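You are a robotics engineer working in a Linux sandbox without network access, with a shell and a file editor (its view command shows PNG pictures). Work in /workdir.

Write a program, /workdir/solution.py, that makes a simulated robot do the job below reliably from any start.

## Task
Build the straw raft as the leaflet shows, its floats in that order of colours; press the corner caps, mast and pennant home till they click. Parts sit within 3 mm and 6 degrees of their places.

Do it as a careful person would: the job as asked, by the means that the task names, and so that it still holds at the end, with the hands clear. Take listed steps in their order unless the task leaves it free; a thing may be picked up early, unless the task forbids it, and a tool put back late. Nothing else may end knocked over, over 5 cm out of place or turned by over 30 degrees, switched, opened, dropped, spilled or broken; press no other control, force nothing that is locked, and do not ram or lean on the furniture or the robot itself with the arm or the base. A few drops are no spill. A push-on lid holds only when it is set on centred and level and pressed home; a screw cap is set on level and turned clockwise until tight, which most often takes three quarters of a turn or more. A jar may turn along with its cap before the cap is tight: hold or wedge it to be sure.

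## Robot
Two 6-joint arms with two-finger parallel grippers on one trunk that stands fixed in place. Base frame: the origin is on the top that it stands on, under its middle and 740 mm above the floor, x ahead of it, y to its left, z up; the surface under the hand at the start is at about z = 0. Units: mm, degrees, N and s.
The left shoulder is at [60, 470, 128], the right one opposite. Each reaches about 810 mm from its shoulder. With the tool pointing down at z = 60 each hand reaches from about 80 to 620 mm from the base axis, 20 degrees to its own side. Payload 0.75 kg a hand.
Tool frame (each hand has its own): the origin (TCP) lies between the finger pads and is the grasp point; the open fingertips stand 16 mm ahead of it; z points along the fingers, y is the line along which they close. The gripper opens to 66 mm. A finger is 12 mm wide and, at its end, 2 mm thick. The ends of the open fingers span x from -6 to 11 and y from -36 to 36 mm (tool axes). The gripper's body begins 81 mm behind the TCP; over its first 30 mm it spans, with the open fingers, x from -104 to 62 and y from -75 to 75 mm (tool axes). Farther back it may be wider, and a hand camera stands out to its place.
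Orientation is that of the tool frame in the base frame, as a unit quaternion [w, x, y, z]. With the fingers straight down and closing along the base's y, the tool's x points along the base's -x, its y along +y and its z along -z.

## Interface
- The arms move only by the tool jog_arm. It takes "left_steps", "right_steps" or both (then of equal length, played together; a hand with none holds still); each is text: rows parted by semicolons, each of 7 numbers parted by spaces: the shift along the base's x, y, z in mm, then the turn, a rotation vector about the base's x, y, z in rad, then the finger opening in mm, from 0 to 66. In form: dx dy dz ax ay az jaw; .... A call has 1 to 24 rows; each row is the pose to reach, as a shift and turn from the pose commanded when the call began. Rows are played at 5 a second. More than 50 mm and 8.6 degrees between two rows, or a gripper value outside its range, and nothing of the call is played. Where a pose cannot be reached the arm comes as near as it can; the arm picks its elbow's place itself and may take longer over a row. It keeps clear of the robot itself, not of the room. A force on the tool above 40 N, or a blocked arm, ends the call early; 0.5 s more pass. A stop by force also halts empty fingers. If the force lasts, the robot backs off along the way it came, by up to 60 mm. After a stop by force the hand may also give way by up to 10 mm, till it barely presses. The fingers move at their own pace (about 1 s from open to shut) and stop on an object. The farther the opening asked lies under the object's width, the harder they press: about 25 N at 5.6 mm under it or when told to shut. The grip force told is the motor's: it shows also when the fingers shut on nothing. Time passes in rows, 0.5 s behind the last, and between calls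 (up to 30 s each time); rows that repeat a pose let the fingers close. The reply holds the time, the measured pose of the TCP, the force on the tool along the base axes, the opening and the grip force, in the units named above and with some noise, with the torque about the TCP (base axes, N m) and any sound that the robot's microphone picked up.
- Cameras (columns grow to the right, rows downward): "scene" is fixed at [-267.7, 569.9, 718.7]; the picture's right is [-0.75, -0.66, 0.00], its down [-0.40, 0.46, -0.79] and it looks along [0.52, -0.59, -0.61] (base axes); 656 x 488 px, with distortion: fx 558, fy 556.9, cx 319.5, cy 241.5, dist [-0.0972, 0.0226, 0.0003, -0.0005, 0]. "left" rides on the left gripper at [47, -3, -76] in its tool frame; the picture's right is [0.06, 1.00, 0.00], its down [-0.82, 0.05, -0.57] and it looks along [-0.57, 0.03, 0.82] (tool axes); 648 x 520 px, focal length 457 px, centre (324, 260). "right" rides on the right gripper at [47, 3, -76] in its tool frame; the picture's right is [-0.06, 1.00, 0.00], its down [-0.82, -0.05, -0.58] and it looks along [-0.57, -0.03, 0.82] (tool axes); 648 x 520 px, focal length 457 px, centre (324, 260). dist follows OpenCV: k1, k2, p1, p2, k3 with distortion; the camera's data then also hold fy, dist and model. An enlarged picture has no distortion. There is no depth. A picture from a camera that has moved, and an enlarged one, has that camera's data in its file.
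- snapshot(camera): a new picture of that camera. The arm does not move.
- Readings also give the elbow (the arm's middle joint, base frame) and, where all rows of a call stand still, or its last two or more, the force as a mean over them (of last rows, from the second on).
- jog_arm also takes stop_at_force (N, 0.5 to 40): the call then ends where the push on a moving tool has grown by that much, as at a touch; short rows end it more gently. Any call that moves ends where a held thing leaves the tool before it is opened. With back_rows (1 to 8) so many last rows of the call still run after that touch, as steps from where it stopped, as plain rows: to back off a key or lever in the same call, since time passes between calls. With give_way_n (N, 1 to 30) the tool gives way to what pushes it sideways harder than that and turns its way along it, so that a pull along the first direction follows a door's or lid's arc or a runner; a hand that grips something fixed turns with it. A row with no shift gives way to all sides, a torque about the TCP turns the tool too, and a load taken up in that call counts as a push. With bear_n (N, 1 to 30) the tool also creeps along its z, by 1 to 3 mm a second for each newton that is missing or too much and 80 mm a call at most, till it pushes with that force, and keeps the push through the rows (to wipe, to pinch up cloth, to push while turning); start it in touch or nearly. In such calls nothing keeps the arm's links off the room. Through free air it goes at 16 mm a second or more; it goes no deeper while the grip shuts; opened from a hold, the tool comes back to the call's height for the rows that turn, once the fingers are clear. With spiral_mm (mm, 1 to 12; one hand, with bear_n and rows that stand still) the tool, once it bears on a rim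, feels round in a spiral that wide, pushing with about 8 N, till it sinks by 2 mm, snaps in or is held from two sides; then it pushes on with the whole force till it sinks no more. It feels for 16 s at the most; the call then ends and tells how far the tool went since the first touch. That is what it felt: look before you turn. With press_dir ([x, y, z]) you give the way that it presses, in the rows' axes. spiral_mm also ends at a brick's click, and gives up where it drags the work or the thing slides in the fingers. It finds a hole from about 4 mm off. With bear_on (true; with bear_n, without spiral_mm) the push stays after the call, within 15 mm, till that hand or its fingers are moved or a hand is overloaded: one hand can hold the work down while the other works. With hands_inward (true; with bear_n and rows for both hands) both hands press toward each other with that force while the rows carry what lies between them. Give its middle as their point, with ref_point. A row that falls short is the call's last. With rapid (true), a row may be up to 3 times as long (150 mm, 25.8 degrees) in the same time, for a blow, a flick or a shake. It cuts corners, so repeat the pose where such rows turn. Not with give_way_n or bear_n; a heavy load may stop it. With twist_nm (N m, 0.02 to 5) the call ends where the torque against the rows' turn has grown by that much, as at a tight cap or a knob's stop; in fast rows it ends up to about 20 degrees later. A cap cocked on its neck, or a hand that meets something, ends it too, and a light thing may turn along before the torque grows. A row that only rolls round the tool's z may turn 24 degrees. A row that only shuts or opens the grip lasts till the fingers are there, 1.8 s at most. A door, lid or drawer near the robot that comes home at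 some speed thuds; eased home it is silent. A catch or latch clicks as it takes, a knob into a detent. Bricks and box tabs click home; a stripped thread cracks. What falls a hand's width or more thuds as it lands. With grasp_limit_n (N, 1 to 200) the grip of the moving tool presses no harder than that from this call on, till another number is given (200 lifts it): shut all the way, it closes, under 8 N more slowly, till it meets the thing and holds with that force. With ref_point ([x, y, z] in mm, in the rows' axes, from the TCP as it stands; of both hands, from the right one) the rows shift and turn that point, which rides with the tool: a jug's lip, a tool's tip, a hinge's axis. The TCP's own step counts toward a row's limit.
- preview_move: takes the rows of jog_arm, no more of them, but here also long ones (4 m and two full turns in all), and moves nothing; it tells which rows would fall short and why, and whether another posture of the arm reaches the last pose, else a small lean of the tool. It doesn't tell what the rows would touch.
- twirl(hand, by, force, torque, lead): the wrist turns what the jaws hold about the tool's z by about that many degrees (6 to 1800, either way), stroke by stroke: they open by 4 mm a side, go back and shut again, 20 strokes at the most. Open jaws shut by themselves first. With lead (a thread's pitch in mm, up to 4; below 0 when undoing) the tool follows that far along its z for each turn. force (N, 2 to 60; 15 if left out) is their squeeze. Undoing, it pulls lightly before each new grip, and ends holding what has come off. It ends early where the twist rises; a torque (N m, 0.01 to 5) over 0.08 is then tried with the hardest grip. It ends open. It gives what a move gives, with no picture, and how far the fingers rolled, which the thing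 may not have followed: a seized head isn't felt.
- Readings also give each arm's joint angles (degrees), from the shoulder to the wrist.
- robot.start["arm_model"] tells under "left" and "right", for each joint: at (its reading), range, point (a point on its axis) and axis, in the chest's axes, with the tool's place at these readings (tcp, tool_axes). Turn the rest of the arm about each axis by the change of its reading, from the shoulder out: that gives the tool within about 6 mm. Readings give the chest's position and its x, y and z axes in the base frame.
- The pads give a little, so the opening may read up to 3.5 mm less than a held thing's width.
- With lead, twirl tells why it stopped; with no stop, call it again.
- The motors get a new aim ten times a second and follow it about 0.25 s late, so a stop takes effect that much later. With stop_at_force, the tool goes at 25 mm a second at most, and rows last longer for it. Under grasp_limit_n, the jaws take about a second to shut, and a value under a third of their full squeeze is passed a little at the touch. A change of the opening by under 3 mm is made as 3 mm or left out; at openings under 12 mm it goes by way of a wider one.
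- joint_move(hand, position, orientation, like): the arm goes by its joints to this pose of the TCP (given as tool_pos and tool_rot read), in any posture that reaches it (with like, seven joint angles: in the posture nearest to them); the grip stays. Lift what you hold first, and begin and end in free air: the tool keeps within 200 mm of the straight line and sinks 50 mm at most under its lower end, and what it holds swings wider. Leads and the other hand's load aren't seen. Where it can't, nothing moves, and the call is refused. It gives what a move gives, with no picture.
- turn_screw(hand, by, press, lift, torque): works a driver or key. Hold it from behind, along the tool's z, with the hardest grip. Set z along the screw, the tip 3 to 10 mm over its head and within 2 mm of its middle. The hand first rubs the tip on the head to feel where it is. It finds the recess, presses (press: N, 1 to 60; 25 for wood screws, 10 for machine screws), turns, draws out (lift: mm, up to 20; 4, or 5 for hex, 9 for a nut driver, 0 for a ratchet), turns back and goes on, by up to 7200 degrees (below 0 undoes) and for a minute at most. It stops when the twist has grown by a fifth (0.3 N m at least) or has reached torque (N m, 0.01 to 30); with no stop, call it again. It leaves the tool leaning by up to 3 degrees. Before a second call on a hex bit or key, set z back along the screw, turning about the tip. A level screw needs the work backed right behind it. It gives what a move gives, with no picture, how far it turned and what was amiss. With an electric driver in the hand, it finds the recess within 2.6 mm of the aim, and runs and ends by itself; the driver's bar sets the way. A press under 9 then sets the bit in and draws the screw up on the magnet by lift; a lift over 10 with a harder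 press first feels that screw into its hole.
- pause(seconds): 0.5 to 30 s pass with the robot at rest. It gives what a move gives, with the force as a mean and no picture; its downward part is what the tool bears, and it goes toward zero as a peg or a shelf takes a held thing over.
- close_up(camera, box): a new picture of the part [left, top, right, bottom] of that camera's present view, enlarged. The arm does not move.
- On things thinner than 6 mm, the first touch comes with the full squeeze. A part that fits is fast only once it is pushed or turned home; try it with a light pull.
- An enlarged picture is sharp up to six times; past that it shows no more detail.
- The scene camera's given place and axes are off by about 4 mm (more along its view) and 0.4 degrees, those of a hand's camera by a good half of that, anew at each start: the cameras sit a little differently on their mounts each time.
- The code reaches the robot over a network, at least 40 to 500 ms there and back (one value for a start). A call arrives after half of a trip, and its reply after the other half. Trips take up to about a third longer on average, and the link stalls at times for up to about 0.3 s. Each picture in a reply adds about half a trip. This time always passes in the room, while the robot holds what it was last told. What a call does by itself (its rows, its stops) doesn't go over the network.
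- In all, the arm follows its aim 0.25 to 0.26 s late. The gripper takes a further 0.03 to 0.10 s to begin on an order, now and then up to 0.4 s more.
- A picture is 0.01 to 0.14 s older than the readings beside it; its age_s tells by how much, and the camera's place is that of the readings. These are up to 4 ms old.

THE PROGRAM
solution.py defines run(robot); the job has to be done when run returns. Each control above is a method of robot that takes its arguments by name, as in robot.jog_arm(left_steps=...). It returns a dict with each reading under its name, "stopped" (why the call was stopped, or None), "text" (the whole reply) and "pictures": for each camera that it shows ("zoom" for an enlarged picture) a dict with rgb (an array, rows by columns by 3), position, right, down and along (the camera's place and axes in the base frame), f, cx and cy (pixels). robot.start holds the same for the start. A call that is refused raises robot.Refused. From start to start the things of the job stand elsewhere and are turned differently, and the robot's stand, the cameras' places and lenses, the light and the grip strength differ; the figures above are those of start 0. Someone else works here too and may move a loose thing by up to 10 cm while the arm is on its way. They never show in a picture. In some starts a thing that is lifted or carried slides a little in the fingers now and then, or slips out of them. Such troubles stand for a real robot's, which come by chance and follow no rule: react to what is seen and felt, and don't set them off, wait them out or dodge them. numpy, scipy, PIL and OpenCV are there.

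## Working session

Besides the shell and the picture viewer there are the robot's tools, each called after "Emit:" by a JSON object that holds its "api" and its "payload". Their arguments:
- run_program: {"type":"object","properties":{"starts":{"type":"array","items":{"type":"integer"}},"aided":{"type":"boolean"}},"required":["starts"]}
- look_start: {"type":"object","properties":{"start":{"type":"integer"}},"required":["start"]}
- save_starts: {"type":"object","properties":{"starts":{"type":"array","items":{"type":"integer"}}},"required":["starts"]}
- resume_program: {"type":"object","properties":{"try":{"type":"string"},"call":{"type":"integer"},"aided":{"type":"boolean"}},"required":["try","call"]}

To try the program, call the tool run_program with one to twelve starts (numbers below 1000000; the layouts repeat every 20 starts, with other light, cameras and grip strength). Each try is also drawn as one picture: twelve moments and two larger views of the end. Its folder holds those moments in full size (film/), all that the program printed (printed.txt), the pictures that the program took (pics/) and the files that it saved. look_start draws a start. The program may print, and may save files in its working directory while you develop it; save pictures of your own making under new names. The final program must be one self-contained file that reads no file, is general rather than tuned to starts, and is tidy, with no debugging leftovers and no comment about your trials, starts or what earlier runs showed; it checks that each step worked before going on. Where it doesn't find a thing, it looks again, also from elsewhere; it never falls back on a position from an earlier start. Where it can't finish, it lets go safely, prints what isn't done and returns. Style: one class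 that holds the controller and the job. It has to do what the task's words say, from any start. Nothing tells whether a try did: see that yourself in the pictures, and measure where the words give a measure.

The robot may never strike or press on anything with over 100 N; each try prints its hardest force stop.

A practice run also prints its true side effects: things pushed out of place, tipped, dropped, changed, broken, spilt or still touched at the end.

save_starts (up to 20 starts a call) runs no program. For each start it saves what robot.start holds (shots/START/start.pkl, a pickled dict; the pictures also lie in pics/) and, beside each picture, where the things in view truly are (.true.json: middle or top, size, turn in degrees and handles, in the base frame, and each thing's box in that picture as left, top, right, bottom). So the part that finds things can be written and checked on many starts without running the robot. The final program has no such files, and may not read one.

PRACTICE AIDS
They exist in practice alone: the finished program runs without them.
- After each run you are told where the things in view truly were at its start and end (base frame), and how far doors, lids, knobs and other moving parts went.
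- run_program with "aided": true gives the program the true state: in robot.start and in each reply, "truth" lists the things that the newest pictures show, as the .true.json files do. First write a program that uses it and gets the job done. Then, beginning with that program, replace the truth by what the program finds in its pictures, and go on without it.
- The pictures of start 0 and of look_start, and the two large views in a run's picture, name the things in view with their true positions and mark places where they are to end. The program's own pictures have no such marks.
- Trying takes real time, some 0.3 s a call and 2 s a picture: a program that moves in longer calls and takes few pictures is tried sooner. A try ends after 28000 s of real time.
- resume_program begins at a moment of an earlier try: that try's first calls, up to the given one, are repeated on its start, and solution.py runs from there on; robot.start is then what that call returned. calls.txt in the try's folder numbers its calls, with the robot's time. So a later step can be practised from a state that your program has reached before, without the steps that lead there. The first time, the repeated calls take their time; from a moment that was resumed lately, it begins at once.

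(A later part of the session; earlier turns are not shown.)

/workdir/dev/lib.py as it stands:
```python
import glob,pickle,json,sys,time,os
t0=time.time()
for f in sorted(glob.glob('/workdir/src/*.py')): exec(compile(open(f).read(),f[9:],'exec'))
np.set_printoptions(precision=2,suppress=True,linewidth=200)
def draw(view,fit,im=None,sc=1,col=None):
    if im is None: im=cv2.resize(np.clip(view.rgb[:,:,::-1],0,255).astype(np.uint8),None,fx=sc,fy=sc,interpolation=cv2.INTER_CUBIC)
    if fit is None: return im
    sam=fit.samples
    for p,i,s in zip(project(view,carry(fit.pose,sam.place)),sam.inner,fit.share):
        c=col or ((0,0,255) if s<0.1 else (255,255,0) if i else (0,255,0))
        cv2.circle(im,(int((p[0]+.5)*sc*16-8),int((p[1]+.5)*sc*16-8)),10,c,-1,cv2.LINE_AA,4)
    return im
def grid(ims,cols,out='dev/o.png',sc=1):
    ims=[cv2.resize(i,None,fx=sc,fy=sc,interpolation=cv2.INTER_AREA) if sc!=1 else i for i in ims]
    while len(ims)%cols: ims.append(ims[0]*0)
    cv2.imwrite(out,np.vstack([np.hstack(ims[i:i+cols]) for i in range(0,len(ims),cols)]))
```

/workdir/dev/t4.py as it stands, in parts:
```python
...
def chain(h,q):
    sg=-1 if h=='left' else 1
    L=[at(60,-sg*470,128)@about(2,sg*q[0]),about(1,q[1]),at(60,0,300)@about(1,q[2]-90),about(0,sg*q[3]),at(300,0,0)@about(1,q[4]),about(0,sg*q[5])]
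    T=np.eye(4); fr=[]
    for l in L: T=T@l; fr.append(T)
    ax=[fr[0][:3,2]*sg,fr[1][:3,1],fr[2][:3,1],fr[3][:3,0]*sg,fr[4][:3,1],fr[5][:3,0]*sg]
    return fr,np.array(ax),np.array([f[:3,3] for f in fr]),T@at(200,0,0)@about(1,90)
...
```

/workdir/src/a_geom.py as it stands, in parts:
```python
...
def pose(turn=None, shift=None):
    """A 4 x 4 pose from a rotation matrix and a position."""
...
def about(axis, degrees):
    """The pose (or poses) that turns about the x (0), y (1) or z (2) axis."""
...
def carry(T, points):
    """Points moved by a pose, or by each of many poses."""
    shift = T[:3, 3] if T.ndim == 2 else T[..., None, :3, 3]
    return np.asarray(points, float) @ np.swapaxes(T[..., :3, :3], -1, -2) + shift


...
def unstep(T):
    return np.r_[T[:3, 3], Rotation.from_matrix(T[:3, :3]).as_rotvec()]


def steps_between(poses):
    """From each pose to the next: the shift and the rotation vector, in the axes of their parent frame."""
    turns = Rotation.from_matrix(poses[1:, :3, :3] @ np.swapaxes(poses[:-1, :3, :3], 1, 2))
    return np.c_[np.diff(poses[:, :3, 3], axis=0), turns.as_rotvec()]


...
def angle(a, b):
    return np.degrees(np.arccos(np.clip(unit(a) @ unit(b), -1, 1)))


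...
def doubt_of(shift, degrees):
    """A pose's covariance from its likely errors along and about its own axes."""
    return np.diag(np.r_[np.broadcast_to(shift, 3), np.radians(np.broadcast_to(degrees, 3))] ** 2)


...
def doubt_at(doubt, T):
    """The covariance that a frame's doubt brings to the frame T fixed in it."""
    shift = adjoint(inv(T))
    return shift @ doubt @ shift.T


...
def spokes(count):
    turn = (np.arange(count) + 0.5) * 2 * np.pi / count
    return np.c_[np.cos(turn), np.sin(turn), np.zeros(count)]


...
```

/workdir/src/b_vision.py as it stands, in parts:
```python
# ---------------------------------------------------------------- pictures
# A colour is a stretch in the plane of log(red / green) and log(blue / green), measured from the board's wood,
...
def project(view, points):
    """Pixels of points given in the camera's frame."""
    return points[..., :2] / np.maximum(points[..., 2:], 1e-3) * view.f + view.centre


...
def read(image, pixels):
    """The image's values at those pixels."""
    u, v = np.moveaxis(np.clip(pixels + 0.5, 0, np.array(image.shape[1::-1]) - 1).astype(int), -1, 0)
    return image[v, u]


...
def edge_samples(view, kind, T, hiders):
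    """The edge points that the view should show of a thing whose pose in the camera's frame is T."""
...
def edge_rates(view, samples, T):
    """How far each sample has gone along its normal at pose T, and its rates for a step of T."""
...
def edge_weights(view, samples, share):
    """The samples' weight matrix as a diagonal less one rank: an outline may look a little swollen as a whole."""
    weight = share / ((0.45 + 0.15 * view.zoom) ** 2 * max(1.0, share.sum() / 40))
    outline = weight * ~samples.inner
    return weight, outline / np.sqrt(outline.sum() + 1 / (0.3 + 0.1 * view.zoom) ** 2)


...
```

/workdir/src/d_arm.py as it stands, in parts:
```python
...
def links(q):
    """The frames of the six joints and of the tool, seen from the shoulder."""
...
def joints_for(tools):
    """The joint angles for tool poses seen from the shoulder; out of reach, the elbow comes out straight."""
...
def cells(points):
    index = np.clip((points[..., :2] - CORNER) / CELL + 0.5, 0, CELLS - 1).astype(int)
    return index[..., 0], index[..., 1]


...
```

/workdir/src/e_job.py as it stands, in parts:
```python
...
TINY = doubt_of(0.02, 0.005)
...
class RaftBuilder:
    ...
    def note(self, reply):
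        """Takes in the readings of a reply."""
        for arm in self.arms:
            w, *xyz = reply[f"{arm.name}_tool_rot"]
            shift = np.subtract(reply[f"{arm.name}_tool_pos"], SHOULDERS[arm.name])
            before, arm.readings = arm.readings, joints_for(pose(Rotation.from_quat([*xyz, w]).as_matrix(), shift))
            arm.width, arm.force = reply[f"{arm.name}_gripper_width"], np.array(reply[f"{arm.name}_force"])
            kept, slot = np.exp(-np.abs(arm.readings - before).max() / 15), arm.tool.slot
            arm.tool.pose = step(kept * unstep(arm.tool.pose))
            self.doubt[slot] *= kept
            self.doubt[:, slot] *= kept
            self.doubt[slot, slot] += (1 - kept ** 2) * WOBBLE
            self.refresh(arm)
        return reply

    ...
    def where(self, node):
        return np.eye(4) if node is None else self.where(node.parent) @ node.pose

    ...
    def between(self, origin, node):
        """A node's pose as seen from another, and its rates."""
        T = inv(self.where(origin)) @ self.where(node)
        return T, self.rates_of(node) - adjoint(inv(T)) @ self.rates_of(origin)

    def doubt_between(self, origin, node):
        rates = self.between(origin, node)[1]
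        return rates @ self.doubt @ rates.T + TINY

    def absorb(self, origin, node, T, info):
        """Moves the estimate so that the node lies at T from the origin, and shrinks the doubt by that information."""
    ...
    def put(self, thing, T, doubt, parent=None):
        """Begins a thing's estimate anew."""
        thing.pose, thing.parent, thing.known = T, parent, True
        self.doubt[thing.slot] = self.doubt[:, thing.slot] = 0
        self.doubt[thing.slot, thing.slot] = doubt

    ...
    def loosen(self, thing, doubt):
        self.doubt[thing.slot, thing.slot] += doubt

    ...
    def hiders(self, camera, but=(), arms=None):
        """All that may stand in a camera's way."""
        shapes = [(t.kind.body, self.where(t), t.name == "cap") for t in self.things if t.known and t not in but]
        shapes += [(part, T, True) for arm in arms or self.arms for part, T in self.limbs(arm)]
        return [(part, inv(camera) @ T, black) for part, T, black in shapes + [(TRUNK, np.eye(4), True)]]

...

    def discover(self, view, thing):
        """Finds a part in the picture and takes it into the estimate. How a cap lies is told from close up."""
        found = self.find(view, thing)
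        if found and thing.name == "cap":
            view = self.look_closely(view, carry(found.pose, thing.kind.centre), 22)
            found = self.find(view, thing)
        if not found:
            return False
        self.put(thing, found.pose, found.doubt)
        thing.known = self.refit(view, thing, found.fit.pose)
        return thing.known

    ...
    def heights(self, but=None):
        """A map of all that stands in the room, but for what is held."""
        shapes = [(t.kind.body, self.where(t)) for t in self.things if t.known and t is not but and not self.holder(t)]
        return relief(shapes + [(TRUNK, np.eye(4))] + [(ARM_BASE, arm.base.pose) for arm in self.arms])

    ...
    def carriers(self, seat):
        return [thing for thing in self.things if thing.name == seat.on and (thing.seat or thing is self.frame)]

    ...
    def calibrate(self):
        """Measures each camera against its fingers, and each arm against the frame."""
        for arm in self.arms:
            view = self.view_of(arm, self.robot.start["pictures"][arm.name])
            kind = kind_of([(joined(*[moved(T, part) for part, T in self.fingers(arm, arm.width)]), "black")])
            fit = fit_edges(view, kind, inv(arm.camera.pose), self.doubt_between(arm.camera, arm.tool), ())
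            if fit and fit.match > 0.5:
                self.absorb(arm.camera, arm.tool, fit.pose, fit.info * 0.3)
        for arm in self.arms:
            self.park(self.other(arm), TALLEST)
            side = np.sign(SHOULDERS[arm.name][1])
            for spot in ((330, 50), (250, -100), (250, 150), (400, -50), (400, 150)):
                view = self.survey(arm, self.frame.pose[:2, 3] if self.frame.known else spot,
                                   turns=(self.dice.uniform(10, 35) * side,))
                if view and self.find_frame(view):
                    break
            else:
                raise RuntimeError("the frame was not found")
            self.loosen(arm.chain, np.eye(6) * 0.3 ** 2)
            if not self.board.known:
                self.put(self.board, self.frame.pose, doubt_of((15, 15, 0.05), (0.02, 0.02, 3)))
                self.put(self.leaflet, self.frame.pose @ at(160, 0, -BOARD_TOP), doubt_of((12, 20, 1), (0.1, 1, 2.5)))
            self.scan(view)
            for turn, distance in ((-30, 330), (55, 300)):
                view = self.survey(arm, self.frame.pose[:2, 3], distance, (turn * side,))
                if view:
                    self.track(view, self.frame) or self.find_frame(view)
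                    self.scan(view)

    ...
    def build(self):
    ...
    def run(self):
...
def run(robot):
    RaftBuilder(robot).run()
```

```bash
cd /workdir && sed -i 's/self.put(self.board, self.frame.pose, doubt_of((15, 15, 0.05), (0.02, 0.02, 3)))/self.put(self.board, self.frame.pose, doubt_of((3, 3, 0.05), (0.02, 0.02, 1)))/' src/e_job.py
cat > dev/fake.py <<'EOF'
# offline planner test: kinematic robot with friction, oracle vision.  usage: fake.py layout...
exec(open('/workdir/dev/lib.py').read())
V=int(os.environ.get('V',0))
class Fake:
    class Refused(Exception): pass
    def __init__(s,n):
        st=pickle.load(open(f'/workdir/shots/{n}/start.pkl','rb')); s.q={};s.cmd={};s.w={};s.t=0;s.calls=0;s.pics=0
        for h in SHOULDERS:
            w,*x=st[h+'_tool_rot']; s.cmd[h]=pose(Rotation.from_quat([*x,w]).as_matrix(),np.subtract(st[h+'_tool_pos'],SHOULDERS[h])); s.q[h]=joints_for(s.cmd[h]); s.w[h]=66.
        s.start=s.reply(); s.want=0
    def reply(s):
        r={'stopped':None,'text':'click'}
        for h in SHOULDERS:
            T=links(s.q[h])[-1]; x=Rotation.from_matrix(T[:3,:3]).as_quat()
            r.update({h+'_tool_pos':T[:3,3]+SHOULDERS[h],h+'_tool_rot':[x[3],*x[:3]],h+'_gripper_width':s.w[h],h+'_force':[0,0,0]})
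        return r
    def jog_arm(s,left_steps=None,right_steps=None,**k):
        s.calls+=1; s.t+=.8
        for h,txt in(('left',left_steps),('right',right_steps)):
            if not txt: continue
            rows=np.array([r.split() for r in txt.split(';')],float); T0=s.cmd[h]; assert len(rows)<=24
            for r in rows:
                T=pose(Rotation.from_rotvec(r[3:6]).as_matrix()@T0[:3,:3],T0[:3,3]+r[:3]); d=steps_between(np.array([s.cmd[h],T]))[0]
                assert np.linalg.norm(d[:3])<50 and np.degrees(np.linalg.norm(d[3:]))<8.6,d
                s.cmd[h]=T; c=joints_for(T); s.q[h]=np.clip(s.q[h],c-FRICTION,c+FRICTION); s.t+=.2
                s.w[h]=r[6] if r[6] else s.want
        return s.reply()
def truth(n):
    th={}
    for c in('scene','left','right'):
        for t in json.load(open(f'/workdir/shots/{n}/pics/000_{c}.true.json'))['things']: th[(t['name'],tuple(t['centre']))]=t
    return list(th.values())
class Test(RaftBuilder):
    def calibrate(s):
        th=truth(s.n); m=[t for t in th if 'mast' in t['name']][0]['centre']; F=at(m[0]+40,m[1]+335,BOARD_TOP)
        s.put(s.frame,F,doubt_of(.3,.1)); s.put(s.board,F,TINY); s.put(s.leaflet,F@at(150,0,-BOARD_TOP),TINY)
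        for a in s.arms:
            s.doubt[a.base.slot,a.base.slot]=doubt_of(.5,.1); s.doubt[a.chain.slot,a.chain.slot]=np.eye(6)*.15**2; s.doubt[a.camera.slot,a.camera.slot]=doubt_of(.2,.1)
        spare=[(190,-20),(150,-100),(190,100)]
        for p in s.parts:
            c=[t for t in th if t['name'].endswith(p.name)]; k=p.kind
            if c:
                t=c[0]; th.remove(t); R=about(2,t['yaw']); tilt=t['tilt']
                if p.name=='cap': R=R@(about(0,180) if tilt>150 else LYING if tilt>60 else np.eye(4))
                if p.name=='bar' and tilt>20: R=R@about(0,tilt)
                if p.name=='deck' and t['yaw']==0: R=about(2,180*(s.n%2))
                T=at(*t['centre'])@R@at(*-k.centre)
                if p.name=='pennant': T=F@at(-130,-240,0)@about(2,-90)
            elif p.name=='pennant': T=F@at(-130,-240,0)@about(2,-90)
            else:
                while True:
                    T=at(*spare.pop(),0)
                    if s.heights()[cells(carry(T,spokes(8)*25))].max()<1: break
            s.put(p,T,doubt_of(.6,.6))
    def look(s,arm):
        s.robot.pics+=1; return Record(arm=arm,zoom=1.,**vars(WIDE))
    def look_closely(s,wide,point,radius):
        s.robot.pics+=1; seen=carry(inv(s.where(wide.arm.camera)),point); half=wide.size*min(max(radius*wide.f/seen[2]/wide.size[1],.1),.5)
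        mid=np.clip(project(wide,seen),half,wide.size-half); z=wide.size[0]/2/half[0]
        return Record(arm=wide.arm,zoom=z,f=wide.f*z,size=wide.size,centre=(wide.centre-mid+half)*z)
    def track(s,view,thing,doubts=(TINY,)):
        cam=view.arm.camera; T=s.between(cam,thing)[0]; sam=edge_samples(view,thing.kind,T,s.hiders(s.where(cam),[thing]))
        if V: print('   track',view.arm.name,thing.name,len(sam.place))
        if len(sam.place)<thing.kind.enough: return None
        r=edge_rates(view,sam,T)[1]; w,sw=edge_weights(view,sam,np.where(sam.inner,.25,.65))
        s.loosen(thing,doubts[0]); s.absorb(cam,thing,T,(r.T*w-np.outer(r.T@sw,sw))@r); return True
    def pick(s,arm,thing,grip):
        s.robot.want=thing.kind.width-1; T=s.where(thing)@grip
        s.log+=f"\n {thing.name[:9]:9s} {arm.name[0]} lean{angle(T[:3,2],-UP):3.0f}"; s.marks=(time.process_time(),s.robot.t)
        return super().pick(arm,thing,grip)
    def set_down(s,arm,thing,place):
        s.log+=f" VIA {place[:3,3].round()} z{place[2,2]:.0f}"; super().set_down(arm,thing,place)
    def watch(s,*a,**k):
        r=super().watch(*a,**k)
        if not r: s.log+=' UNWATCHED'
        return r
    def insert(s,arm,thing,seat):
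        s.cur=seat; s.said=False; super().insert(arm,thing,seat); s.log+=f" cpu{time.process_time()-s.marks[0]:.0f} t{s.robot.t-s.marks[1]:.0f}"
    def let_go(s,arm,o):
        t=arm.held
        if t and getattr(s,'cur',None):
            c=min(s.carriers(s.cur),key=lambda c:0); D=s.doubt_between(c,t)
            sd=max(np.sqrt(np.linalg.eigvalsh(doubt_at(D,at(*m))[:2,:2] if t.name[-5:]!='float' else doubt_at(D,at(*m))[:2,:2]).max()) for m in t.kind.mates)
            s.log+=f" -> lean{angle(s.where(arm.tool)[:3,2],-UP):3.0f} sd{sd:.2f} q{arm.q.round().astype(int).tolist()}".replace(', ',','); s.cur=None
        super().let_go(arm,o)
for n in map(int,sys.argv[1:]):
    t=time.time(); r=Fake(n); b=Test(r); b.n=n; b.log=''
    try: b.run()
    finally: print(f'== {n}: cpu {time.time()-t:.0f} robot {r.t:.0f} calls {r.calls} pics {r.pics}',b.log if os.environ.get('L') else '; '.join(l.strip()[:60] for l in b.log.split('\n') if 'VIA' in l or 'UNW' in l or 'sd' in l and float(l.split('sd')[1][:4])>.6),flush=True)
EOF
L=1 timeout 550 python3 dev/fake.py 0 2>&1 | tail -40
```

```text
The raft is built.
== 0: cpu 15 robot 606 calls 378 pics 105 
 red float l lean 20 -> lean 20 sd0.78 q[-46,48,54,-15,64,49] cpu1 t29
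 yellow fl l lean 10 -> lean 10 sd0.79 q[-51,50,48,-7,74,41] cpu1 t32
 blue floa l lean 10 -> lean 10 sd0.56 q[-53,45,57,-6,70,39] cpu1 t26
 blue floa l lean 10 -> lean 10 sd0.59 q[-55,42,64,-6,67,37] cpu0 t24
 yellow fl l lean  0 -> lean  0 sd0.70 q[-59,46,56,0,78,31] cpu1 t25
 red float l lean  0 -> lean  0 sd0.64 q[-62,42,62,0,76,28] cpu0 t24
 bar       r lean  0 VIA [168. -49.   0.] z1
 bar       l lean  0 -> lean  0 sd0.59 q[-50,33,76,0,71,-50] cpu1 t37
 bar       r lean  0 -> lean  0 sd0.55 q[50,33,76,0,71,50] cpu0 t31
 cap       l lean 10 -> lean 10 sd0.53 q[-43,38,66,0,66,2] cpu0 t37
 cap       r lean 10 -> lean 10 sd0.61 q[43,38,66,0,66,-2] cpu1 t40
 cap       l lean  0 -> lean  0 sd0.60 q[-58,23,90,0,67,2] cpu0 t34
 cap       r lean 30 -> lean 60 sd0.62 q[78,45,73,-47,101,132] cpu1 t47
 deck      r lean 10 -> lean 10 sd0.52 q[53,41,61,6,70,142] cpu1 t30
 ring      l lean  0 -> lean  0 sd0.61 q[-53,41,60,0,79,7] cpu1 t37
 mast      r lean 35 -> lean 35 sd0.43 q[53,20,95,8,30,-13] cpu1 t41
 sail      r lean 40 -> lean 40 sd0.62 q[52,13,93,9,34,-13] cpu1 t39
 pennant   r lean 20 -> lean 20 sd0.77 q[49,27,59,13,79,138] cpu1 t37
```

```bash
cd /workdir && (timeout 570 python3 dev/fake.py 1 2 3 4 5 6 7 8 9 > /tmp/a.txt 2>&1 & timeout 570 python3 dev/fake.py 10 11 12 13 14 15 16 17 18 19 > /tmp/b.txt 2>&1; wait); cat /tmp/a.txt /tmp/b.txt | cut -c1-150 | sed 's/; [a-z ]* [lr] lean *[0-9]* -> .*//'
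```

```text
== 1: cpu 0 robot 0 calls 0 pics 0 
Traceback (most recent call last):
  File "/workdir/dev/fake.py", line 88, in <module>
    try: b.run()
         ~~~~~^^
  File "src/e_job.py", line 803, in run
    self.build()
    ~~~~~~~~~~^^
  File "src/e_job.py", line 789, in build
    self.calibrate()
    ~~~~~~~~~~~~~~^^
  File "/workdir/dev/fake.py", line 52, in calibrate
    T=at(*spare.pop(),0)
          ~~~~~~~~~^^
IndexError: pop from empty list
The raft is built.
== 10: cpu 17 robot 582 calls 363 pics 102 red float l lean 20 -> lean 20 sd0.78 q[-46,48,54,-15,64,49]
Trying again: the right arm cannot get out of the way.
Trying again: the right arm cannot get out of the way.
Trying again: the right arm cannot get out of the way.
Trying again: the right arm cannot get out of the way.
Trying again: the right arm cannot get out of the way.
Trying again: the right arm cannot get out of the way.
Trying again: the right arm cannot get out of the way.
Trying again: the right arm cannot get out of the way.
Trying again: the right arm cannot get out of the way.
Trying again: the right arm cannot get out of the way.
Trying again: the right arm cannot get out of the way.
Trying again: the right arm cannot get out of the way.
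Trying again: the right arm cannot get out of the way.
Trying again: the right arm cannot get out of the way.
Stopped: the red float would not go in.
Not cleared away: the right arm cannot get out of the way.
Not done: red float, bar, bar, cap, cap, cap, cap, deck, ring, mast, sail, pennant.
== 11: cpu 5 robot 136 calls 98 pics 16 red float l lean  0 UNWATCHED -> lean  0 sd1.70 q[-44,42,62,; yellow fl l lean  0 UNWATCHED -> lean  0 sd1.37 
Trying again: no grip takes the deck to its place.
Trying again: no grip takes the deck to its place.
Trying again: no grip takes the deck to its place.
Trying again: no grip takes the deck to its place.
Trying again: no grip takes the deck to its place.
Trying again: no grip takes the deck to its place.
Trying again: no grip takes the deck to its place.
Trying again: no grip takes the deck to its place.
Trying again: no grip takes the deck to its place.
Stopped: the deck would not go in.
Not done: deck, ring, mast, sail, pennant.
== 12: cpu 16 robot 405 calls 252 pics 72 red float l lean 20 -> lean 20 sd0.78 q[-46,48,54,-15,64,49]
Trying again: no grip takes the cap to its place.
Trying again: no grip takes the cap to its place.
Trying again: no grip takes the cap to its place.
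Trying again: no grip takes the cap to its place.
Trying again: no grip takes the cap to its place.
Trying again: no grip takes the cap to its place.
Trying again: no grip takes the cap to its place.
Trying again: no grip takes the cap to its place.
Trying again: no grip takes the cap to its place.
Trying again: no grip takes the cap to its place.
Trying again: no grip takes the cap to its place.
Trying again: no grip takes the cap to its place.
Trying again: no grip takes the cap to its place.
Trying again: no grip takes the cap to its place.
Stopped: the cap would not go in.
Not done: cap, cap, cap, deck, ring, mast, sail, pennant.
== 13: cpu 44 robot 278 calls 182 pics 54 red float l lean  0 -> lean  0 sd1.00 q[-44,42,62,0,75,46] c
The raft is built.
== 14: cpu 14 robot 553 calls 355 pics 102 red float l lean  0 -> lean  0 sd1.14 q[-52,43,61,0,76,38] c
The raft is built.
== 15: cpu 14 robot 571 calls 362 pics 102 red float l lean 20 -> lean 20 sd0.78 q[-46,48,54,-15,64,49]
Trying again: the right arm has no free way.
Trying again: the right arm has no free way.
Trying again: the right arm has no free way.
Trying again: the right arm has no free way.
Trying again: the right arm has no free way.
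Trying again: the right arm has no free way.
Trying again: the right arm has no free way.
Trying again: the right arm has no free way.
Trying again: the right arm has no free way.
Trying again: the right arm has no free way.
Trying again: the right arm has no free way.
Trying again: the right arm has no free way.
Stopped: the cap would not go in.
Not cleared away: the right arm cannot get out of the way.
Not done: cap, deck, ring, mast, sail, pennant.
== 16: cpu 13 robot 387 calls 246 pics 67 red float l lean  0 -> lean  0 sd1.47 q[-59,46,55,0,79,31] c
Trying again: no grip takes the deck to its place.
Trying again: no grip takes the deck to its place.
Trying again: no grip takes the deck to its place.
Trying again: no grip takes the deck to its place.
Trying again: no grip takes the deck to its place.
Trying again: no grip takes the deck to its place.
Trying again: no grip takes the deck to its place.
Trying again: no grip takes the deck to its place.
Trying again: no grip takes the deck to its place.
Stopped: the deck would not go in.
Not done: deck, ring, mast, sail, pennant.
== 17: cpu 16 robot 380 calls 248 pics 72 red float l lean  0 -> lean  0 sd1.14 q[-52,43,61,0,76,38] c
The raft is built.
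== 18: cpu 15 robot 606 calls 381 pics 105 red float l lean  0 -> lean  0 sd1.42 q[-44,42,62,0,75,46] c
Trying again: no grip takes the bar to its place.
Trying again: no grip takes the bar to its place.
Trying again: no grip takes the bar to its place.
Trying again: no grip takes the bar to its place.
Trying again: no grip takes the bar to its place.
Trying again: no grip takes the bar to its place.
Trying again: no grip takes the bar to its place.
Trying again: no grip takes the bar to its place.
Trying again: no grip takes the bar to its place.
Trying again: no grip takes the bar to its place.
Trying again: no grip takes the bar to its place.
Stopped: the bar would not go in.
Not done: bar, bar, cap, cap, cap, cap, deck, ring, mast, sail, pennant.
== 19: cpu 13 robot 171 calls 115 pics 36 red float l lean  0 -> lean  0 sd1.14 q[-52,43,61,0,76,38] c
```

```bash
cd /workdir && ls runs/006_start22/pics | head -5; head -5 runs/006_start22/calls.txt | cut -c1-200; grep -n "zoom\|close_up" runs/006_start22/calls.txt | head -3 | cut -c1-200; tail -3 runs/009_start4/printed.txt | cut -c1-600
cat > dev/footer.py <<'EOF'


# ================= dev footer =================
import pickle, os, time, sys
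np.set_printoptions(precision=1, suppress=True, linewidth=200)
SHARED = list(KINDS.values()) + [s for ss in STEPS for s in ss]
class _P(pickle.Pickler):
    def persistent_id(self, o):
        if isinstance(o, Record):
            for i, s in enumerate(SHARED):
                if o is s: return i
class _U(pickle.Unpickler):
    def persistent_load(self, i): return SHARED[i]
class Tap:
    def __init__(s, r): s.r = r; s.start = r.start; s.Refused = r.Refused; s.n = 0; s.t = r.start.get('t', 0); s.rec = [('start', {}, s.pack(r.start))]
    def pack(s, rep):
        return {**rep, 'pictures': {c: {**p, 'rgb': cv2.imencode('.png', p['rgb'], [cv2.IMWRITE_PNG_COMPRESSION, 1])[1]} for c, p in rep.get('pictures', {}).items()}} if LIVE else None
    def __getattr__(s, name):
        def f(**k):
            s.n += 1; rep = getattr(s.r, name)(**k); s.t = rep.get('t', s.t); s.rec.append((name, k, s.pack(rep))); s.last = rep
            t = rep['text']
            for line in t.split('\n'):
                if any(w in line for w in ('sound', 'click', 'thud', 'reach', 'stopped', 'short', 'crack')) and 'stopped: None' not in line: log('  !!', line[:230])
            return rep
        return f
LIVE = True; B = None; VIEWS = []; DEPTH = [0]
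def log(*a): print(f'{B.robot.n:3d} {B.robot.t:5.0f}' + ' ' * DEPTH[0], *a, flush=True)
def short(x):
    if isinstance(x, Record): return getattr(x, 'name', None) or (x.arm.name[0] + str(getattr(x, 'no', '')) if hasattr(x, 'arm') else '')
    return ''
def paint(view, fit):
    if not hasattr(view, 'im'): return
    for p, i, s in zip(project(view, carry(fit.pose, fit.samples.place)), fit.samples.inner, fit.share):
        cv2.circle(view.im, (int((p[0] + .5) * 16 - 8), int((p[1] + .5) * 16 - 8)), 10, (0, 0, 255) if s < 0.1 else (255, 255, 0) if i else (0, 255, 0), -1, cv2.LINE_AA, 4)
_fit_edges = fit_edges; LAST = [None, None]
def fit_edges(view, kind, *a, **k):
    f = _fit_edges(view, kind, *a, **k); LAST[:] = view, f; return f
def flush_views(keep=0):
    while len(VIEWS) > keep:
        v = VIEWS.pop(0); im = np.ascontiguousarray(v.im[::-1, ::-1]); cv2.putText(im, f'{v.no} {v.arm.name}', (5, 22), 0, .7, (255, 255, 255), 2)
        cv2.imwrite(f'{OUT}v{v.no:04d}.jpg', im, [cv2.IMWRITE_JPEG_QUALITY, 92])
OUT = ''
class Dev(RaftBuilder):
    def keep(s, v):
        v.im = np.clip(v.rgb[:, :, ::-1], 0, 255).astype(np.uint8).copy(); v.no = s.robot.n + (1000 if v.arm.name == 'right' and not s.robot.n else 0); VIEWS.append(v); flush_views(6); return v
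    def view_of(s, *a): return s.keep(super().view_of(*a))
    def look_closely(s, *a): return s.keep(super().look_closely(*a))
    def absorb(s, o, node, T, info):
        v, f = LAST; k = getattr(node, 'kind', None); c = at(*k.centre) if k else np.eye(4)
        d = unstep(inv(s.between(o, node)[0] @ c) @ T @ c); sd0 = np.sqrt(np.diag(doubt_at(s.doubt_between(o, node), c)))
        super().absorb(o, node, T, info); sd = np.sqrt(np.diag(doubt_at(s.doubt_between(o, node), c)))
        if f is not None and f.pose is T:
            paint(v, f)
            if short(node) not in ('board', 'leaflet') or np.abs(d[:3]).max() > 2:
                log(f'  see {short(v)} {short(node) or "hand"} n{len(f.share)} m{f.match:.2f} d{d[:3]}{np.degrees(d[3:])} sd{sd0[:3].max():.1f}>{sd[:3]}{np.degrees(sd[3:])}')
    def track(s, view, thing, *a, **k):
        r = super().track(view, thing, *a, **k)
        if r is False:
            if LAST[1] is not None: paint(*LAST)
            log(f'  MISS {short(view)} {thing.name}', LAST[1] and f'n{len(LAST[1].share)} m{LAST[1].match:.2f}')
        return r
    def offset(s, arm, *a):
        r = super().offset(arm, *a); s.trail.append(f'{r[0]:.1f}/{r[1]:.1f}/{arm.force[2]:.0f}'); return r
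    def ease(s, arm, goal, way, short_, *a, **k):
        s.trail = []
        try: return super().ease(arm, goal, way, short_, *a, **k)
        finally: log(f'  ease {short_:.0f}:', ' '.join(s.trail))
    def misfit(s, thing, seat):
        r = super().misfit(thing, seat); log(f'  misfit {thing.name} {r[0]} {r[1]:.1f}'); return r
    def advance(s, seats):
        if LIVE:
            with open(f's{s.robot.n:04d}.pkl', 'wb') as f: _P(f).dump({k: v for k, v in s.__dict__.items() if k != 'robot'})
        log('ADVANCE', seats[0].name); return super().advance(seats)
def traced(name):
    inner = getattr(Dev, name)
    def f(s, *a, **k):
        n0 = s.robot.n; DEPTH[0] += 1
        try: r = inner(s, *a, **k); return r
        except RuntimeError as e: r = f'ERR {e}'; raise
        except BaseException: r = 'CRASH'; raise
        finally:
            DEPTH[0] -= 1; arm = a[0] if a and any(a[0] is x for x in s.arms) else None
            extra = f' tcp{s.where(arm.tool)[:3, 3].round().astype(int)} lean{angle(s.where(arm.tool)[:3, 2], -UP):.0f} w{arm.width:.1f} f{arm.force.round().astype(int)}' if arm else ''
            if name == 'discover':
                if r is True: T = s.where(a[1]); log(f'FOUND {a[1].name} {carry(T, a[1].kind.centre)} x{T[:3, 0]} z{T[:3, 2]}')
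            else: log(f'{name}<{n0}', *[short(x) for x in a if short(x)], ('-> ' + str(r)) if isinstance(r, (str, bool)) else '', extra)
    setattr(Dev, name, f)
for _n in 'discover park station travel pick let_go insert press set_down inspect calibrate set_jaw'.split(): traced(_n)
RESUME = None
def run(robot):
    global B
    B = Dev(Tap(robot))
    if RESUME:
        with open(RESUME, 'rb') as f: B.__dict__.update(_U(f).load())
        B.robot.n = int(RESUME[-8:-4]); B.calibrate = lambda: None
    try: B.run()
    finally:
        flush_views()
        if LIVE: pickle.dump((RESUME, B.robot.rec), open('rec.pkl', 'wb'))
        F = inv(B.where(B.frame))
        for t in B.things[3:]: print('END', t.name, t.known, bool(t.seat), carry(F @ B.where(t), t.kind.centre))
        print('cpu', time.process_time())
EOF
cat > dev/build.py <<'EOF'
# build.py [final] | [resume state.pkl] [extra.py]
import sys,glob,os
s='\n\n'.join(open(f).read() for f in sorted(glob.glob('/workdir/src/*.py')))
a=sys.argv[1:]
if a[:1]!=['final']:
    f=open('/workdir/dev/footer.py').read()
    if a[:1]==['resume']: f=f.replace('RESUME = None',f'RESUME = {os.path.abspath(a[1])!r}'); a=a[2:]
    s+=f+''.join('\n'+open(x).read() for x in a)
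open('/workdir/solution.py','w').write(s); compile(s,'s','exec'); print(s.count('\n'),'lines')
EOF
python3 dev/build.py
```

```text
000_left.json
000_left.png
000_right.json
000_right.png
000_scene.json
1 3.1 s jog_arm
2 4.0 s jog_arm
3 6.5 s jog_arm
4 8.8 s jog_arm
5 9.0 s snapshot
6:6 9.3 s close_up
7:7 9.7 s close_up
8:8 10.0 s close_up
stops so far: 1, the hardest at 45 N
pause 103.9 [380.7, 26.4, 24.0] [54.04 44.21 60.71  0.27 73.56 53.63] [-0.4, -0.3, 22.8] 
up50 105.2 [376.7, 33.1, 39.5] [53.96 44.21 57.68  0.28 79.87 53.56] [-1.0, 1.4, -4.6] 
1709 lines
```

Emit:
{"api": "run_program", "payload": {"starts": [27]}}

```text
start 27: the program ran to its end; ended at 263 s after 162 calls; force stops 0; side effects: none; picture: runs/010_start27/film.png
truly, at the start (base frame, mm): red float middle [295.0, 250.0, 23.0], turned -90.0 degrees; yellow float middle [381.0, 250.0, 23.0], turned -90.0 degrees; blue float middle [252.0, 250.0, 23.0], turned -90.0 degrees; blue float middle [424.0, 250.0, 23.0], turned -90.0 degrees; yellow float middle [467.0, 250.0, 23.0], turned -90.0 degrees; red float middle [338.0, 250.0, 23.0], turned -90.0 degrees; green clamp bar middle [385.0, -155.0, 27.0], turned -90.0 degrees; green clamp bar middle [385.0, -205.0, 27.0], turned -90.0 degrees; brown deck middle [385.0, -268.0, 28.0], turned 0.0 degrees; orange life ring middle [124.0, -36.0, 6.0], turned -42.0 degrees; striped sail middle [435.0, -330.0, 54.0], turned 0.0 degrees; black corner cap middle [349.0, 129.0, 18.0], turned -176.0 degrees; black corner cap middle [196.0, -31.0, 9.0], turned -118.0 degrees; black corner cap middle [182.0, 194.0, 9.0], turned -123.0 degrees; black corner cap middle [254.0, -158.0, 18.0], turned 86.0 degrees; purple mast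 middle [340.0, -335.0, 84.0], turned -90.0 degrees
truly, at the end (base frame, mm): red float middle [296.0, 250.0, 23.0], turned -90.0 degrees; yellow float middle [382.0, 250.0, 23.0], turned -90.0 degrees; blue float middle [253.0, 250.0, 23.0], turned -90.0 degrees; blue float middle [425.0, 250.0, 23.0], turned -90.0 degrees; yellow float middle [468.0, 250.0, 23.0], turned -90.0 degrees; red float middle [447.0, -7.0, 27.0], turned -90.0 degrees; green clamp bar middle [385.0, -155.0, 27.0], turned -90.0 degrees; green clamp bar middle [385.0, -205.0, 27.0], turned -90.0 degrees; brown deck middle [385.0, -268.0, 28.0], turned 0.0 degrees; orange life ring middle [124.0, -36.0, 6.0], turned -42.0 degrees; striped sail middle [435.0, -330.0, 54.0], turned 0.0 degrees; black corner cap middle [349.0, 129.0, 18.0], turned -176.0 degrees; black corner cap middle [182.0, 194.0, 9.0], turned -123.0 degrees; purple mast middle [340.0, -335.0, 84.0], turned -90.0 degrees; pink pennant middle [250.0, -255.0, 21.0], turned -90.0 degrees; straw raft board middle [360.0, 0.0, 20.0], turned -90.0 degrees
> ERR the right arm has no free way  tcp[210 -51 168] lean33 w66.0 f[0 0 1]
158   256 pick<157 right red float -> ERR the right arm has no free way  tcp[210 -51 168] lean33 w66.0 f[0 0 1]
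Trying again: the right arm has no free way.
158   256 ADVANCE red float
159   258   park<158 left   tcp[232 400 247] lean4 w65.7 f[-4  1 -1]
159   258  travel<158 right -> ERR the right arm has no free way  tcp[210 -51 168] lean33 w66.0 f[-1 -1  0]
159   258 pick<158 right red float -> ERR the right arm has no free way  tcp[210 -51 168] lean33 w66.0 f[-1 -1  0]
Trying again: the right arm has no free way.
159   258 ADVANCE red float
160   260   park<159 left   tcp[228 400 253] lean6 w65.7 f[ 2  1 -5]
160   260  travel<159 right -> ERR the right arm has no free way  tcp[210 -51 168] lean33 w66.0 f[0 0 1]
160   260 pick<159 right red float -> ERR the right arm has no free way  tcp[210 -51 168] lean33 w66.0 f[0 0 1]
Trying again: the right arm has no free way.
160   260 ADVANCE red float
161   262   park<160 left   tcp[233 401 248] lean4 w65.7 f[ 0 -1  3]
161   262  travel<160 right -> ERR the right arm has no free way  tcp[210 -51 168] lean33 w66.0 f[0 0 0]
161   262 pick<160 right red float -> ERR the right arm has no free way  tcp[210 -51 168] lean33 w66.0 f[0 0 0]
Trying again: the right arm has no free way.
Stopped: the red float would not go in.
162   263 park<161 left   tcp[228 400 254] lean6 w65.7 f[4 0 2]
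162   263 park<162 right -> ERR the right arm cannot get out of the way  tcp[210 -51 168] lean33 w66.0 f[0 0 0]
Not cleared away: the right arm cannot get out of the way.
Not done: red float, yellow float, blue float, blue float, yellow float, red float, bar, bar, cap, cap, cap, cap, deck, ring, mast, sail, pennant.
END red float True False [-84.6 257.2  13.5]
END yellow float True False [ 87.7 254.7  14.1]
END blue float True False [-127.8  252.5   14.8]
END blue float True False [ 44.6 254.3  14.1]
END yellow float True False [  1.5 255.5  14. ]
END red float True False [65.3 -9.7 17.3]
END bar True False [   3.3 -156.6   17.4]
END bar True False [   3.1 -206.7   17.4]
END cap True False [-185.3  -31.9    0.2]
END cap True False [-31.7 127.3   9.2]
END cap True False [-127.7 -159.     8.5]
END cap True False [-198.7  193.2   -0.1]
END deck True False [   2.8 -269.6   18.8]
END ring True False [-257.1  -35.5   -3.6]
END mast True False [ -41.7 -336.6   76.5]
END sail True False [  52.6 -331.8   45. ]
END pennant True False [-131.9 -256.    12.4]
cpu 32.622722255
```

```bash
cd /workdir && ls runs/010_start27 | tr '\n' ' ' | cut -c1-600; grep -v "  see " runs/010_start27/printed.txt | head -75 | cut -c1-170
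```

```text
calls.txt film film.png pics printed.txt rec.pkl s0026.pkl s0058.pkl s0097.pkl s0108.pkl s0110.pkl s0112.pkl s0147.pkl s0149.pkl s0150.pkl s0151.pkl s0152.pkl s0153.pkl s0154.pkl s0155.pkl s0156.pkl s0157.pkl s0158.pkl s0159.pkl s0160.pkl solution.py v0000.jpg v0003.jpg v0004.jpg v0005.jpg v0007.jpg v0008.jpg v0010.jpg v0013.jpg v0015.jpg v0017.jpg v0019.jpg v0021.jpg v0022.jpg v0024.jpg v0026.jpg v0028.jpg v0038.jpg v0039.jpg v0049.jpg v0057.jpg v0058.jpg v0060.jpg v0068.jpg v0097.jpg v0099.jpg v0108.jpg v0110.jpg v0112.jpg v0114.jpg v0147.jpg v1000.jpg 
  1     3  park<0 right   tcp[ 232 -402  259] lean6 w66.0 f[5 2 4]
  2     6  station<1 left -> True  tcp[206 114 282] lean3 w66.0 f[  5 -12   5]
  3     6  FOUND bar [ 382.1 -180.7   26.1] x[ 1. -0. -0.] z[0. 0. 1.]
  4     6  FOUND cap [196.4 -51.8   8.5] x[-0.8 -0.6 -0. ] z[ 0. -0.  1.]
  5     6  FOUND cap [353.9 103.8  17.1] x[ 0.3 -0.9 -0. ] z[ 0. -0.  1.]
  6    18  station<5 left -> True  tcp[369 110 269] lean2 w66.0 f[-11  11  -8]
  7    18  FOUND bar [ 382.6 -229.5   25.9] x[ 1. -0. -0.] z[0. 0. 1.]
  8    18  FOUND cap [ 252.2 -179.7   17.2] x[ 1.  -0.1 -0. ] z[-0. -0.  1.]
  8    18  FOUND deck [ 381.9 -290.    28.9] x[ 1. -0. -0.] z[ 0. -0.  1.]
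  8    18  FOUND mast [ 327.1 -538.     5.1] x[-0. -0. -1.] z[ 0.  1. -0.]
  8    18  FOUND sail [ 430.8 -355.4   53.5] x[ 1. -0. -0.] z[ 0. -0.  1.]
  8    18  FOUND pennant [ 246.6 -277.2   20.5] x[-0. -1.  0.] z[-0.  0.  1.]
  9    27  station<8 left -> True  tcp[197 -23 203] lean19 w66.0 f[-1  9 -1]
 11    32  park<10 left   tcp[232 401 263] lean6 w66.0 f[ 5 -2  3]
 12    36  station<11 right -> True  tcp[249 -68 268] lean2 w66.0 f[ -5 -12  -9]
 14    42  station<13 right -> True  tcp[ 364 -160  271] lean4 w66.0 f[-12 -11  -8]
 15    42  FOUND red float [302.4 239.   19.2] x[-0. -1.  0.] z[0. 0. 1.]
 15    42  FOUND yellow float [475.3 232.6  21.6] x[-0. -1.  0.] z[0. 0. 1.]
 15    42  FOUND blue float [260.3 232.4  24.4] x[-0. -1.  0.] z[0. 0. 1.]
 15    42  FOUND blue float [432.3 235.3  20.3] x[-0. -1.  0.] z[0. 0. 1.]
 15    42  FOUND yellow float [389.  237.4  19.4] x[-0. -1.  0.] z[0. 0. 1.]
 15    42  FOUND red float [345.8 231.2  24.6] x[-0.  -1.   0.1] z[0.  0.1 1. ]
 16    49  station<15 right -> True  tcp[282 -17 200] lean4 w66.0 f[0 0 2]
 17    49 calibrate<0  
 18    54 station<17 right -> True  tcp[ 138 -350  297] lean4 w66.0 f[1 4 6]
 19    54   MISS r19 mast n42 m0.00
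 20    59 station<19 left -> True  tcp[261 296 301] lean13 w66.0 f[-5  4 -7]
 22    59 FOUND cap [188.2 175.4   8.5] x[0.9 0.5 0. ] z[-0. -0.  1.]
 23    64 station<22 right -> True  tcp[ 142 -194  272] lean2 w66.0 f[-3 -7 -5]
 24    64 FOUND ring [126.4 -52.4   5.3] x[ 0.6  0.8 -0. ] z[0. 0. 1.]
 25    68 station<24 right -> True  tcp[ 277 -313  288] lean5 w66.0 f[6 5 6]
 26    68 FOUND mast [ 337.4 -356.7   85.8] x[ 0.6 -0.8  0. ] z[-0.  0.  1.]
 26    68 ADVANCE red float
 27    72  travel<26 left   tcp[344 263  86] lean22 w66.0 f[1 0 4]
 33    79    ease 0: 56.8/7.0/4 19.2/3.1/5 9.4/1.6/4 2.6/1.3/4 0.2/1.4/2 -0.3/0.4/2
 34    82  set_jaw<33 left   tcp[345 236  35] lean22 w10.8 f[1 0 3]
 35    83 pick<26 left red float   tcp[347 234  80] lean22 w10.8 f[ 0  0 -7]
 36    87  travel<35 left   tcp[447 -23  48] lean19 w10.8 f[ 2 -1  5]
 37    91  station<36 right -> True  tcp[210 -55 169] lean32 w66.0 f[-1 -9 -2]
 39    91    MISS l39 red float n71 m0.32
 48   102    ease 15: -2.0/5.8/4 -2.9/5.1/-2 -3.4/1.5/-2 0.2/1.2/-4 2.7/2.6/-4 2.3/1.7/-1 -3.2/1.6/2 0.9/2.4/-1 -5.0/2.8/0 0.3/3.4/2
 51   105    ease 15: 1.0/5.7/2 -8.0/2.2/-0 -8.9/0.4/2
 52   106    ease 5: 1.1/0.4/2 -0.3/0.5/-2
 53   108    ease 0: 4.3/0.5/-2 0.5/1.3/-2
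 54   110   set_jaw<53 left   tcp[448 -15  35] lean17 w20.1 f[-3  3  0]
 56   113   set_jaw<55 left   tcp[449   0  92] lean18 w66.0 f[ 10 -10  -2]
 56   113  let_go<53 left   tcp[449   0  92] lean18 w66.0 f[ 10 -10  -2]
 58   113     misfit red float [ 0.1 -0.3  0.4] 9.8
 58   113  inspect<56 red float red float -> ERR the red float sits 0.5 mm and 10 degrees off 
 58   113 insert<35 left red float red float -> ERR the red float sits 0.5 mm and 10 degrees off  tcp[449   0  93] lean18 w66.0 f[ 10 -10  -2]
Trying again: the red float sits 0.5 mm and 10 degrees off.
 58   113 ADVANCE red float
 59   116  travel<58 left   tcp[433  -4  84] lean21 w66.0 f[ 13 -15  -1]
 64   122    ease 0: 52.5/5.3/-1 20.4/2.2/1 8.2/2.2/0 3.2/2.3/-0 0.2/0.5/2
 65   125  set_jaw<64 left   tcp[446 -23  37] lean22 w10.8 f[-10  11   0]
 66   126 pick<58 left red float   tcp[447 -25  75] lean22 w10.8 f[ 2 -2 -6]
 67   129  travel<66 left   tcp[452 -19  64] lean20 w10.8 f[ 1 -1  4]
 67   129  station<67 right -> False  tcp[210 -51 170] lean32 w66.0 f[ 0 -2  0]
 73   136    ease 15: 10.6/9.3/4 1.6/3.3/-1 1.2/0.7/-2 1.5/0.5/-2 4.0/2.1/-3 4.2/1.3/1
 81   145    ease 15: 4.2/1.3/1 -2.2/1.1/-0 -5.5/2.0/2 -7.6/0.9/0 -8.6/0.8/1 -2.9/2.5/-2 -4.9/1.5/-1 -8.2/1.9/0 -2.4/1.7/-0
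 85   150    ease 5: 7.6/1.7/-0 1.0/1.1/1 2.9/1.5/0 1.7/1.6/4 -0.5/0.7/4
 93   159    ease 0: 4.1/0.7/4 1.4/0.4/6 1.4/0.1/7 1.4/1.0/10 1.0/1.3/4 1.0/0.8/4 1.0/0.7/6 1.0/0.7/8 0.6/0.8/12
 94   160   set_jaw<93 left   tcp[445 -22  28] lean22 w19.8 f[ 0 -1  6]
 96   165   set_jaw<95 left   tcp[448   0  77] lean22 w66.0 f[ 3 -4  2]
 96   165  let_go<93 left   tcp[448   0  77] lean22 w66.0 f[ 3 -4  2]
 97   165     misfit red float [-1.9  1.5  0.4] 1.6
 97   165  inspect<96 red float red float -> ERR the red float sits 2.4 mm and 2 degrees off 
 97   165 insert<66 left red float red float -> ERR the red float sits 2.4 mm and 2 degrees off  tcp[448   0  77] lean22 w66.0 f[ 3 -4  2]
Trying again: the red float sits 2.4 mm and 2 degrees off.
 97   165 ADVANCE red float
 98   167  travel<97 left   tcp[446  -5  87] lean19 w66.0 f[-13  13  -1]
104   175    ease 0: 53.7/2.5/-1 20.4/1.6/-1 10.8/1.6/4 4.1/0.9/-1 -2.1/2.2/2 -0.3/0.5/1
105   178  set_jaw<104 left   tcp[449 -25  37] lean19 w10.8 f[ 4 -5  3]
106   180 pick<97 left red float   tcp[448 -25  73] lean19 w10.8 f[ 2 -3 -6]
107   182  travel<106 left   tcp[449 -20  63] lean20 w10.8 f[ 2 -2  4]
```

```bash
cd /workdir && cat > dev/g.py <<'EOF'
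# g.py run cols scale n1 n2 ...  -> dev/o.png
import sys,cv2,numpy as np,glob
r=glob.glob(f'/workdir/runs/{sys.argv[1]}*')[0]; cols=int(sys.argv[2]); sc=float(sys.argv[3])
ims=[cv2.resize(cv2.resize(cv2.imread(f'{r}/v{int(n):04d}.jpg'),(648,520)),None,fx=sc,fy=sc,interpolation=cv2.INTER_AREA if sc<1 else cv2.INTER_CUBIC) for n in sys.argv[4:]]
while len(ims)%cols: ims.append(ims[0]*0)
cv2.imwrite('/workdir/dev/o.png',np.vstack([np.hstack(ims[i:i+cols]) for i in range(0,len(ims),cols)]))
EOF
python3 dev/g.py 010 3 1 15 28 38 39 49 57; awk '$1>=26 && $1<=58' runs/010_start27/printed.txt | grep "see" | cut -c1-170
```

```text
 26    68   see r26 frame n573 m0.75 d[-0.5  0.2 -0.2][ 0.   0.1 -0. ] sd0.6>[0.1 0.2 0.3][0.1 0.1 0. ]
 26    68   see r26 bar n311 m0.68 d[-0.1  0.  -0. ][ 0.1  0.  -0. ] sd0.3>[0.1 0.1 0.3][0.4 0.1 0. ]
 26    68   see r26 bar n311 m0.59 d[-0.1  0.   0. ][ 0.2  0.1 -0.1] sd0.3>[0.2 0.1 0.3][0.6 0.1 0.1]
 26    68   see r26 cap n94 m1.00 d[-0.1  0.1  0.2][0.1 0.  1. ] sd0.3>[0.1 0.1 0.3][ 0.4  0.3 10.8]
 26    68   see r26 deck n375 m0.97 d[-0.1 -0.3 -0.1][-0.   0.1 -0. ] sd0.3>[0.1 0.1 0.3][0.4 0.1 0.1]
 26    68   see r26 sail n260 m0.60 d[-0.2  1.6  0.8][-0.1 -0.   0.1] sd1.3>[0.2 0.1 0.3][0.2 0.2 0.2]
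 26    68    see r26 mast n159 m0.85 d[-1.8 -0.5  2.2][ 0.1 -0.4 -3.2] sd5.1>[1.3 0.8 3.6][ 0.2  0.3 14.2]
 28    72    see l28 red float n79 m0.97 d[ 0.1 -0.6  0. ][-0.1 -0.3  0.5] sd1.1>[1.  0.1 0.7][12.   0.4  0.1]
 38    91    see r38 frame n1135 m0.74 d[ 0.5 -0.1  0.3][ 0.  -0.  -0.1] sd0.9>[0.2 0.1 0.2][0.1 0.1 0.1]
 38    91    see r38 red float n109 m0.96 d[5.4 0.3 1.1][-0.   1.1 -0.8] sd1.5>[0.3 0.6 0.3][12.   0.4  0.8]
 49   102    see r49 frame n1169 m0.74 d[ 0.3  1.4 -0. ][0.  0.  0.2] sd0.6>[0.2 0.1 0.1][0.1 0.1 0.1]
 49   102    see r49 red float n108 m0.91 d[ 0.4 -0.   0.6][-1.5 -4.2 -0.2] sd0.7>[0.3 0.6 0.3][11.4  0.4  0.7]
 57   113     see r57 frame n1154 m0.74 d[ 0.4 -0.1 -0. ][-0.  -0.   0.1] sd0.6>[0.1 0.1 0.1][0.1 0.1 0.1]
 57   113     see r57 red float n105 m0.91 d[ 1.4 -0.7  0.6][2.9 0.  0.4] sd1.3>[0.5 0.9 0.6][11.3  0.7  1.1]
 58   113     see l58 frame n362 m0.76 d[-0.4  0.8 -0.2][-0.   0.   0.1] sd0.8>[0.1 0.3 0.3][0.1 0.1 0.1]
 58   113     see l58 red float n68 m0.88 d[-0.6  0.7 -0.9][6.8 0.3 0.1] sd0.9>[0.5 0.1 0.3][9.6 0.2 0.1]
```

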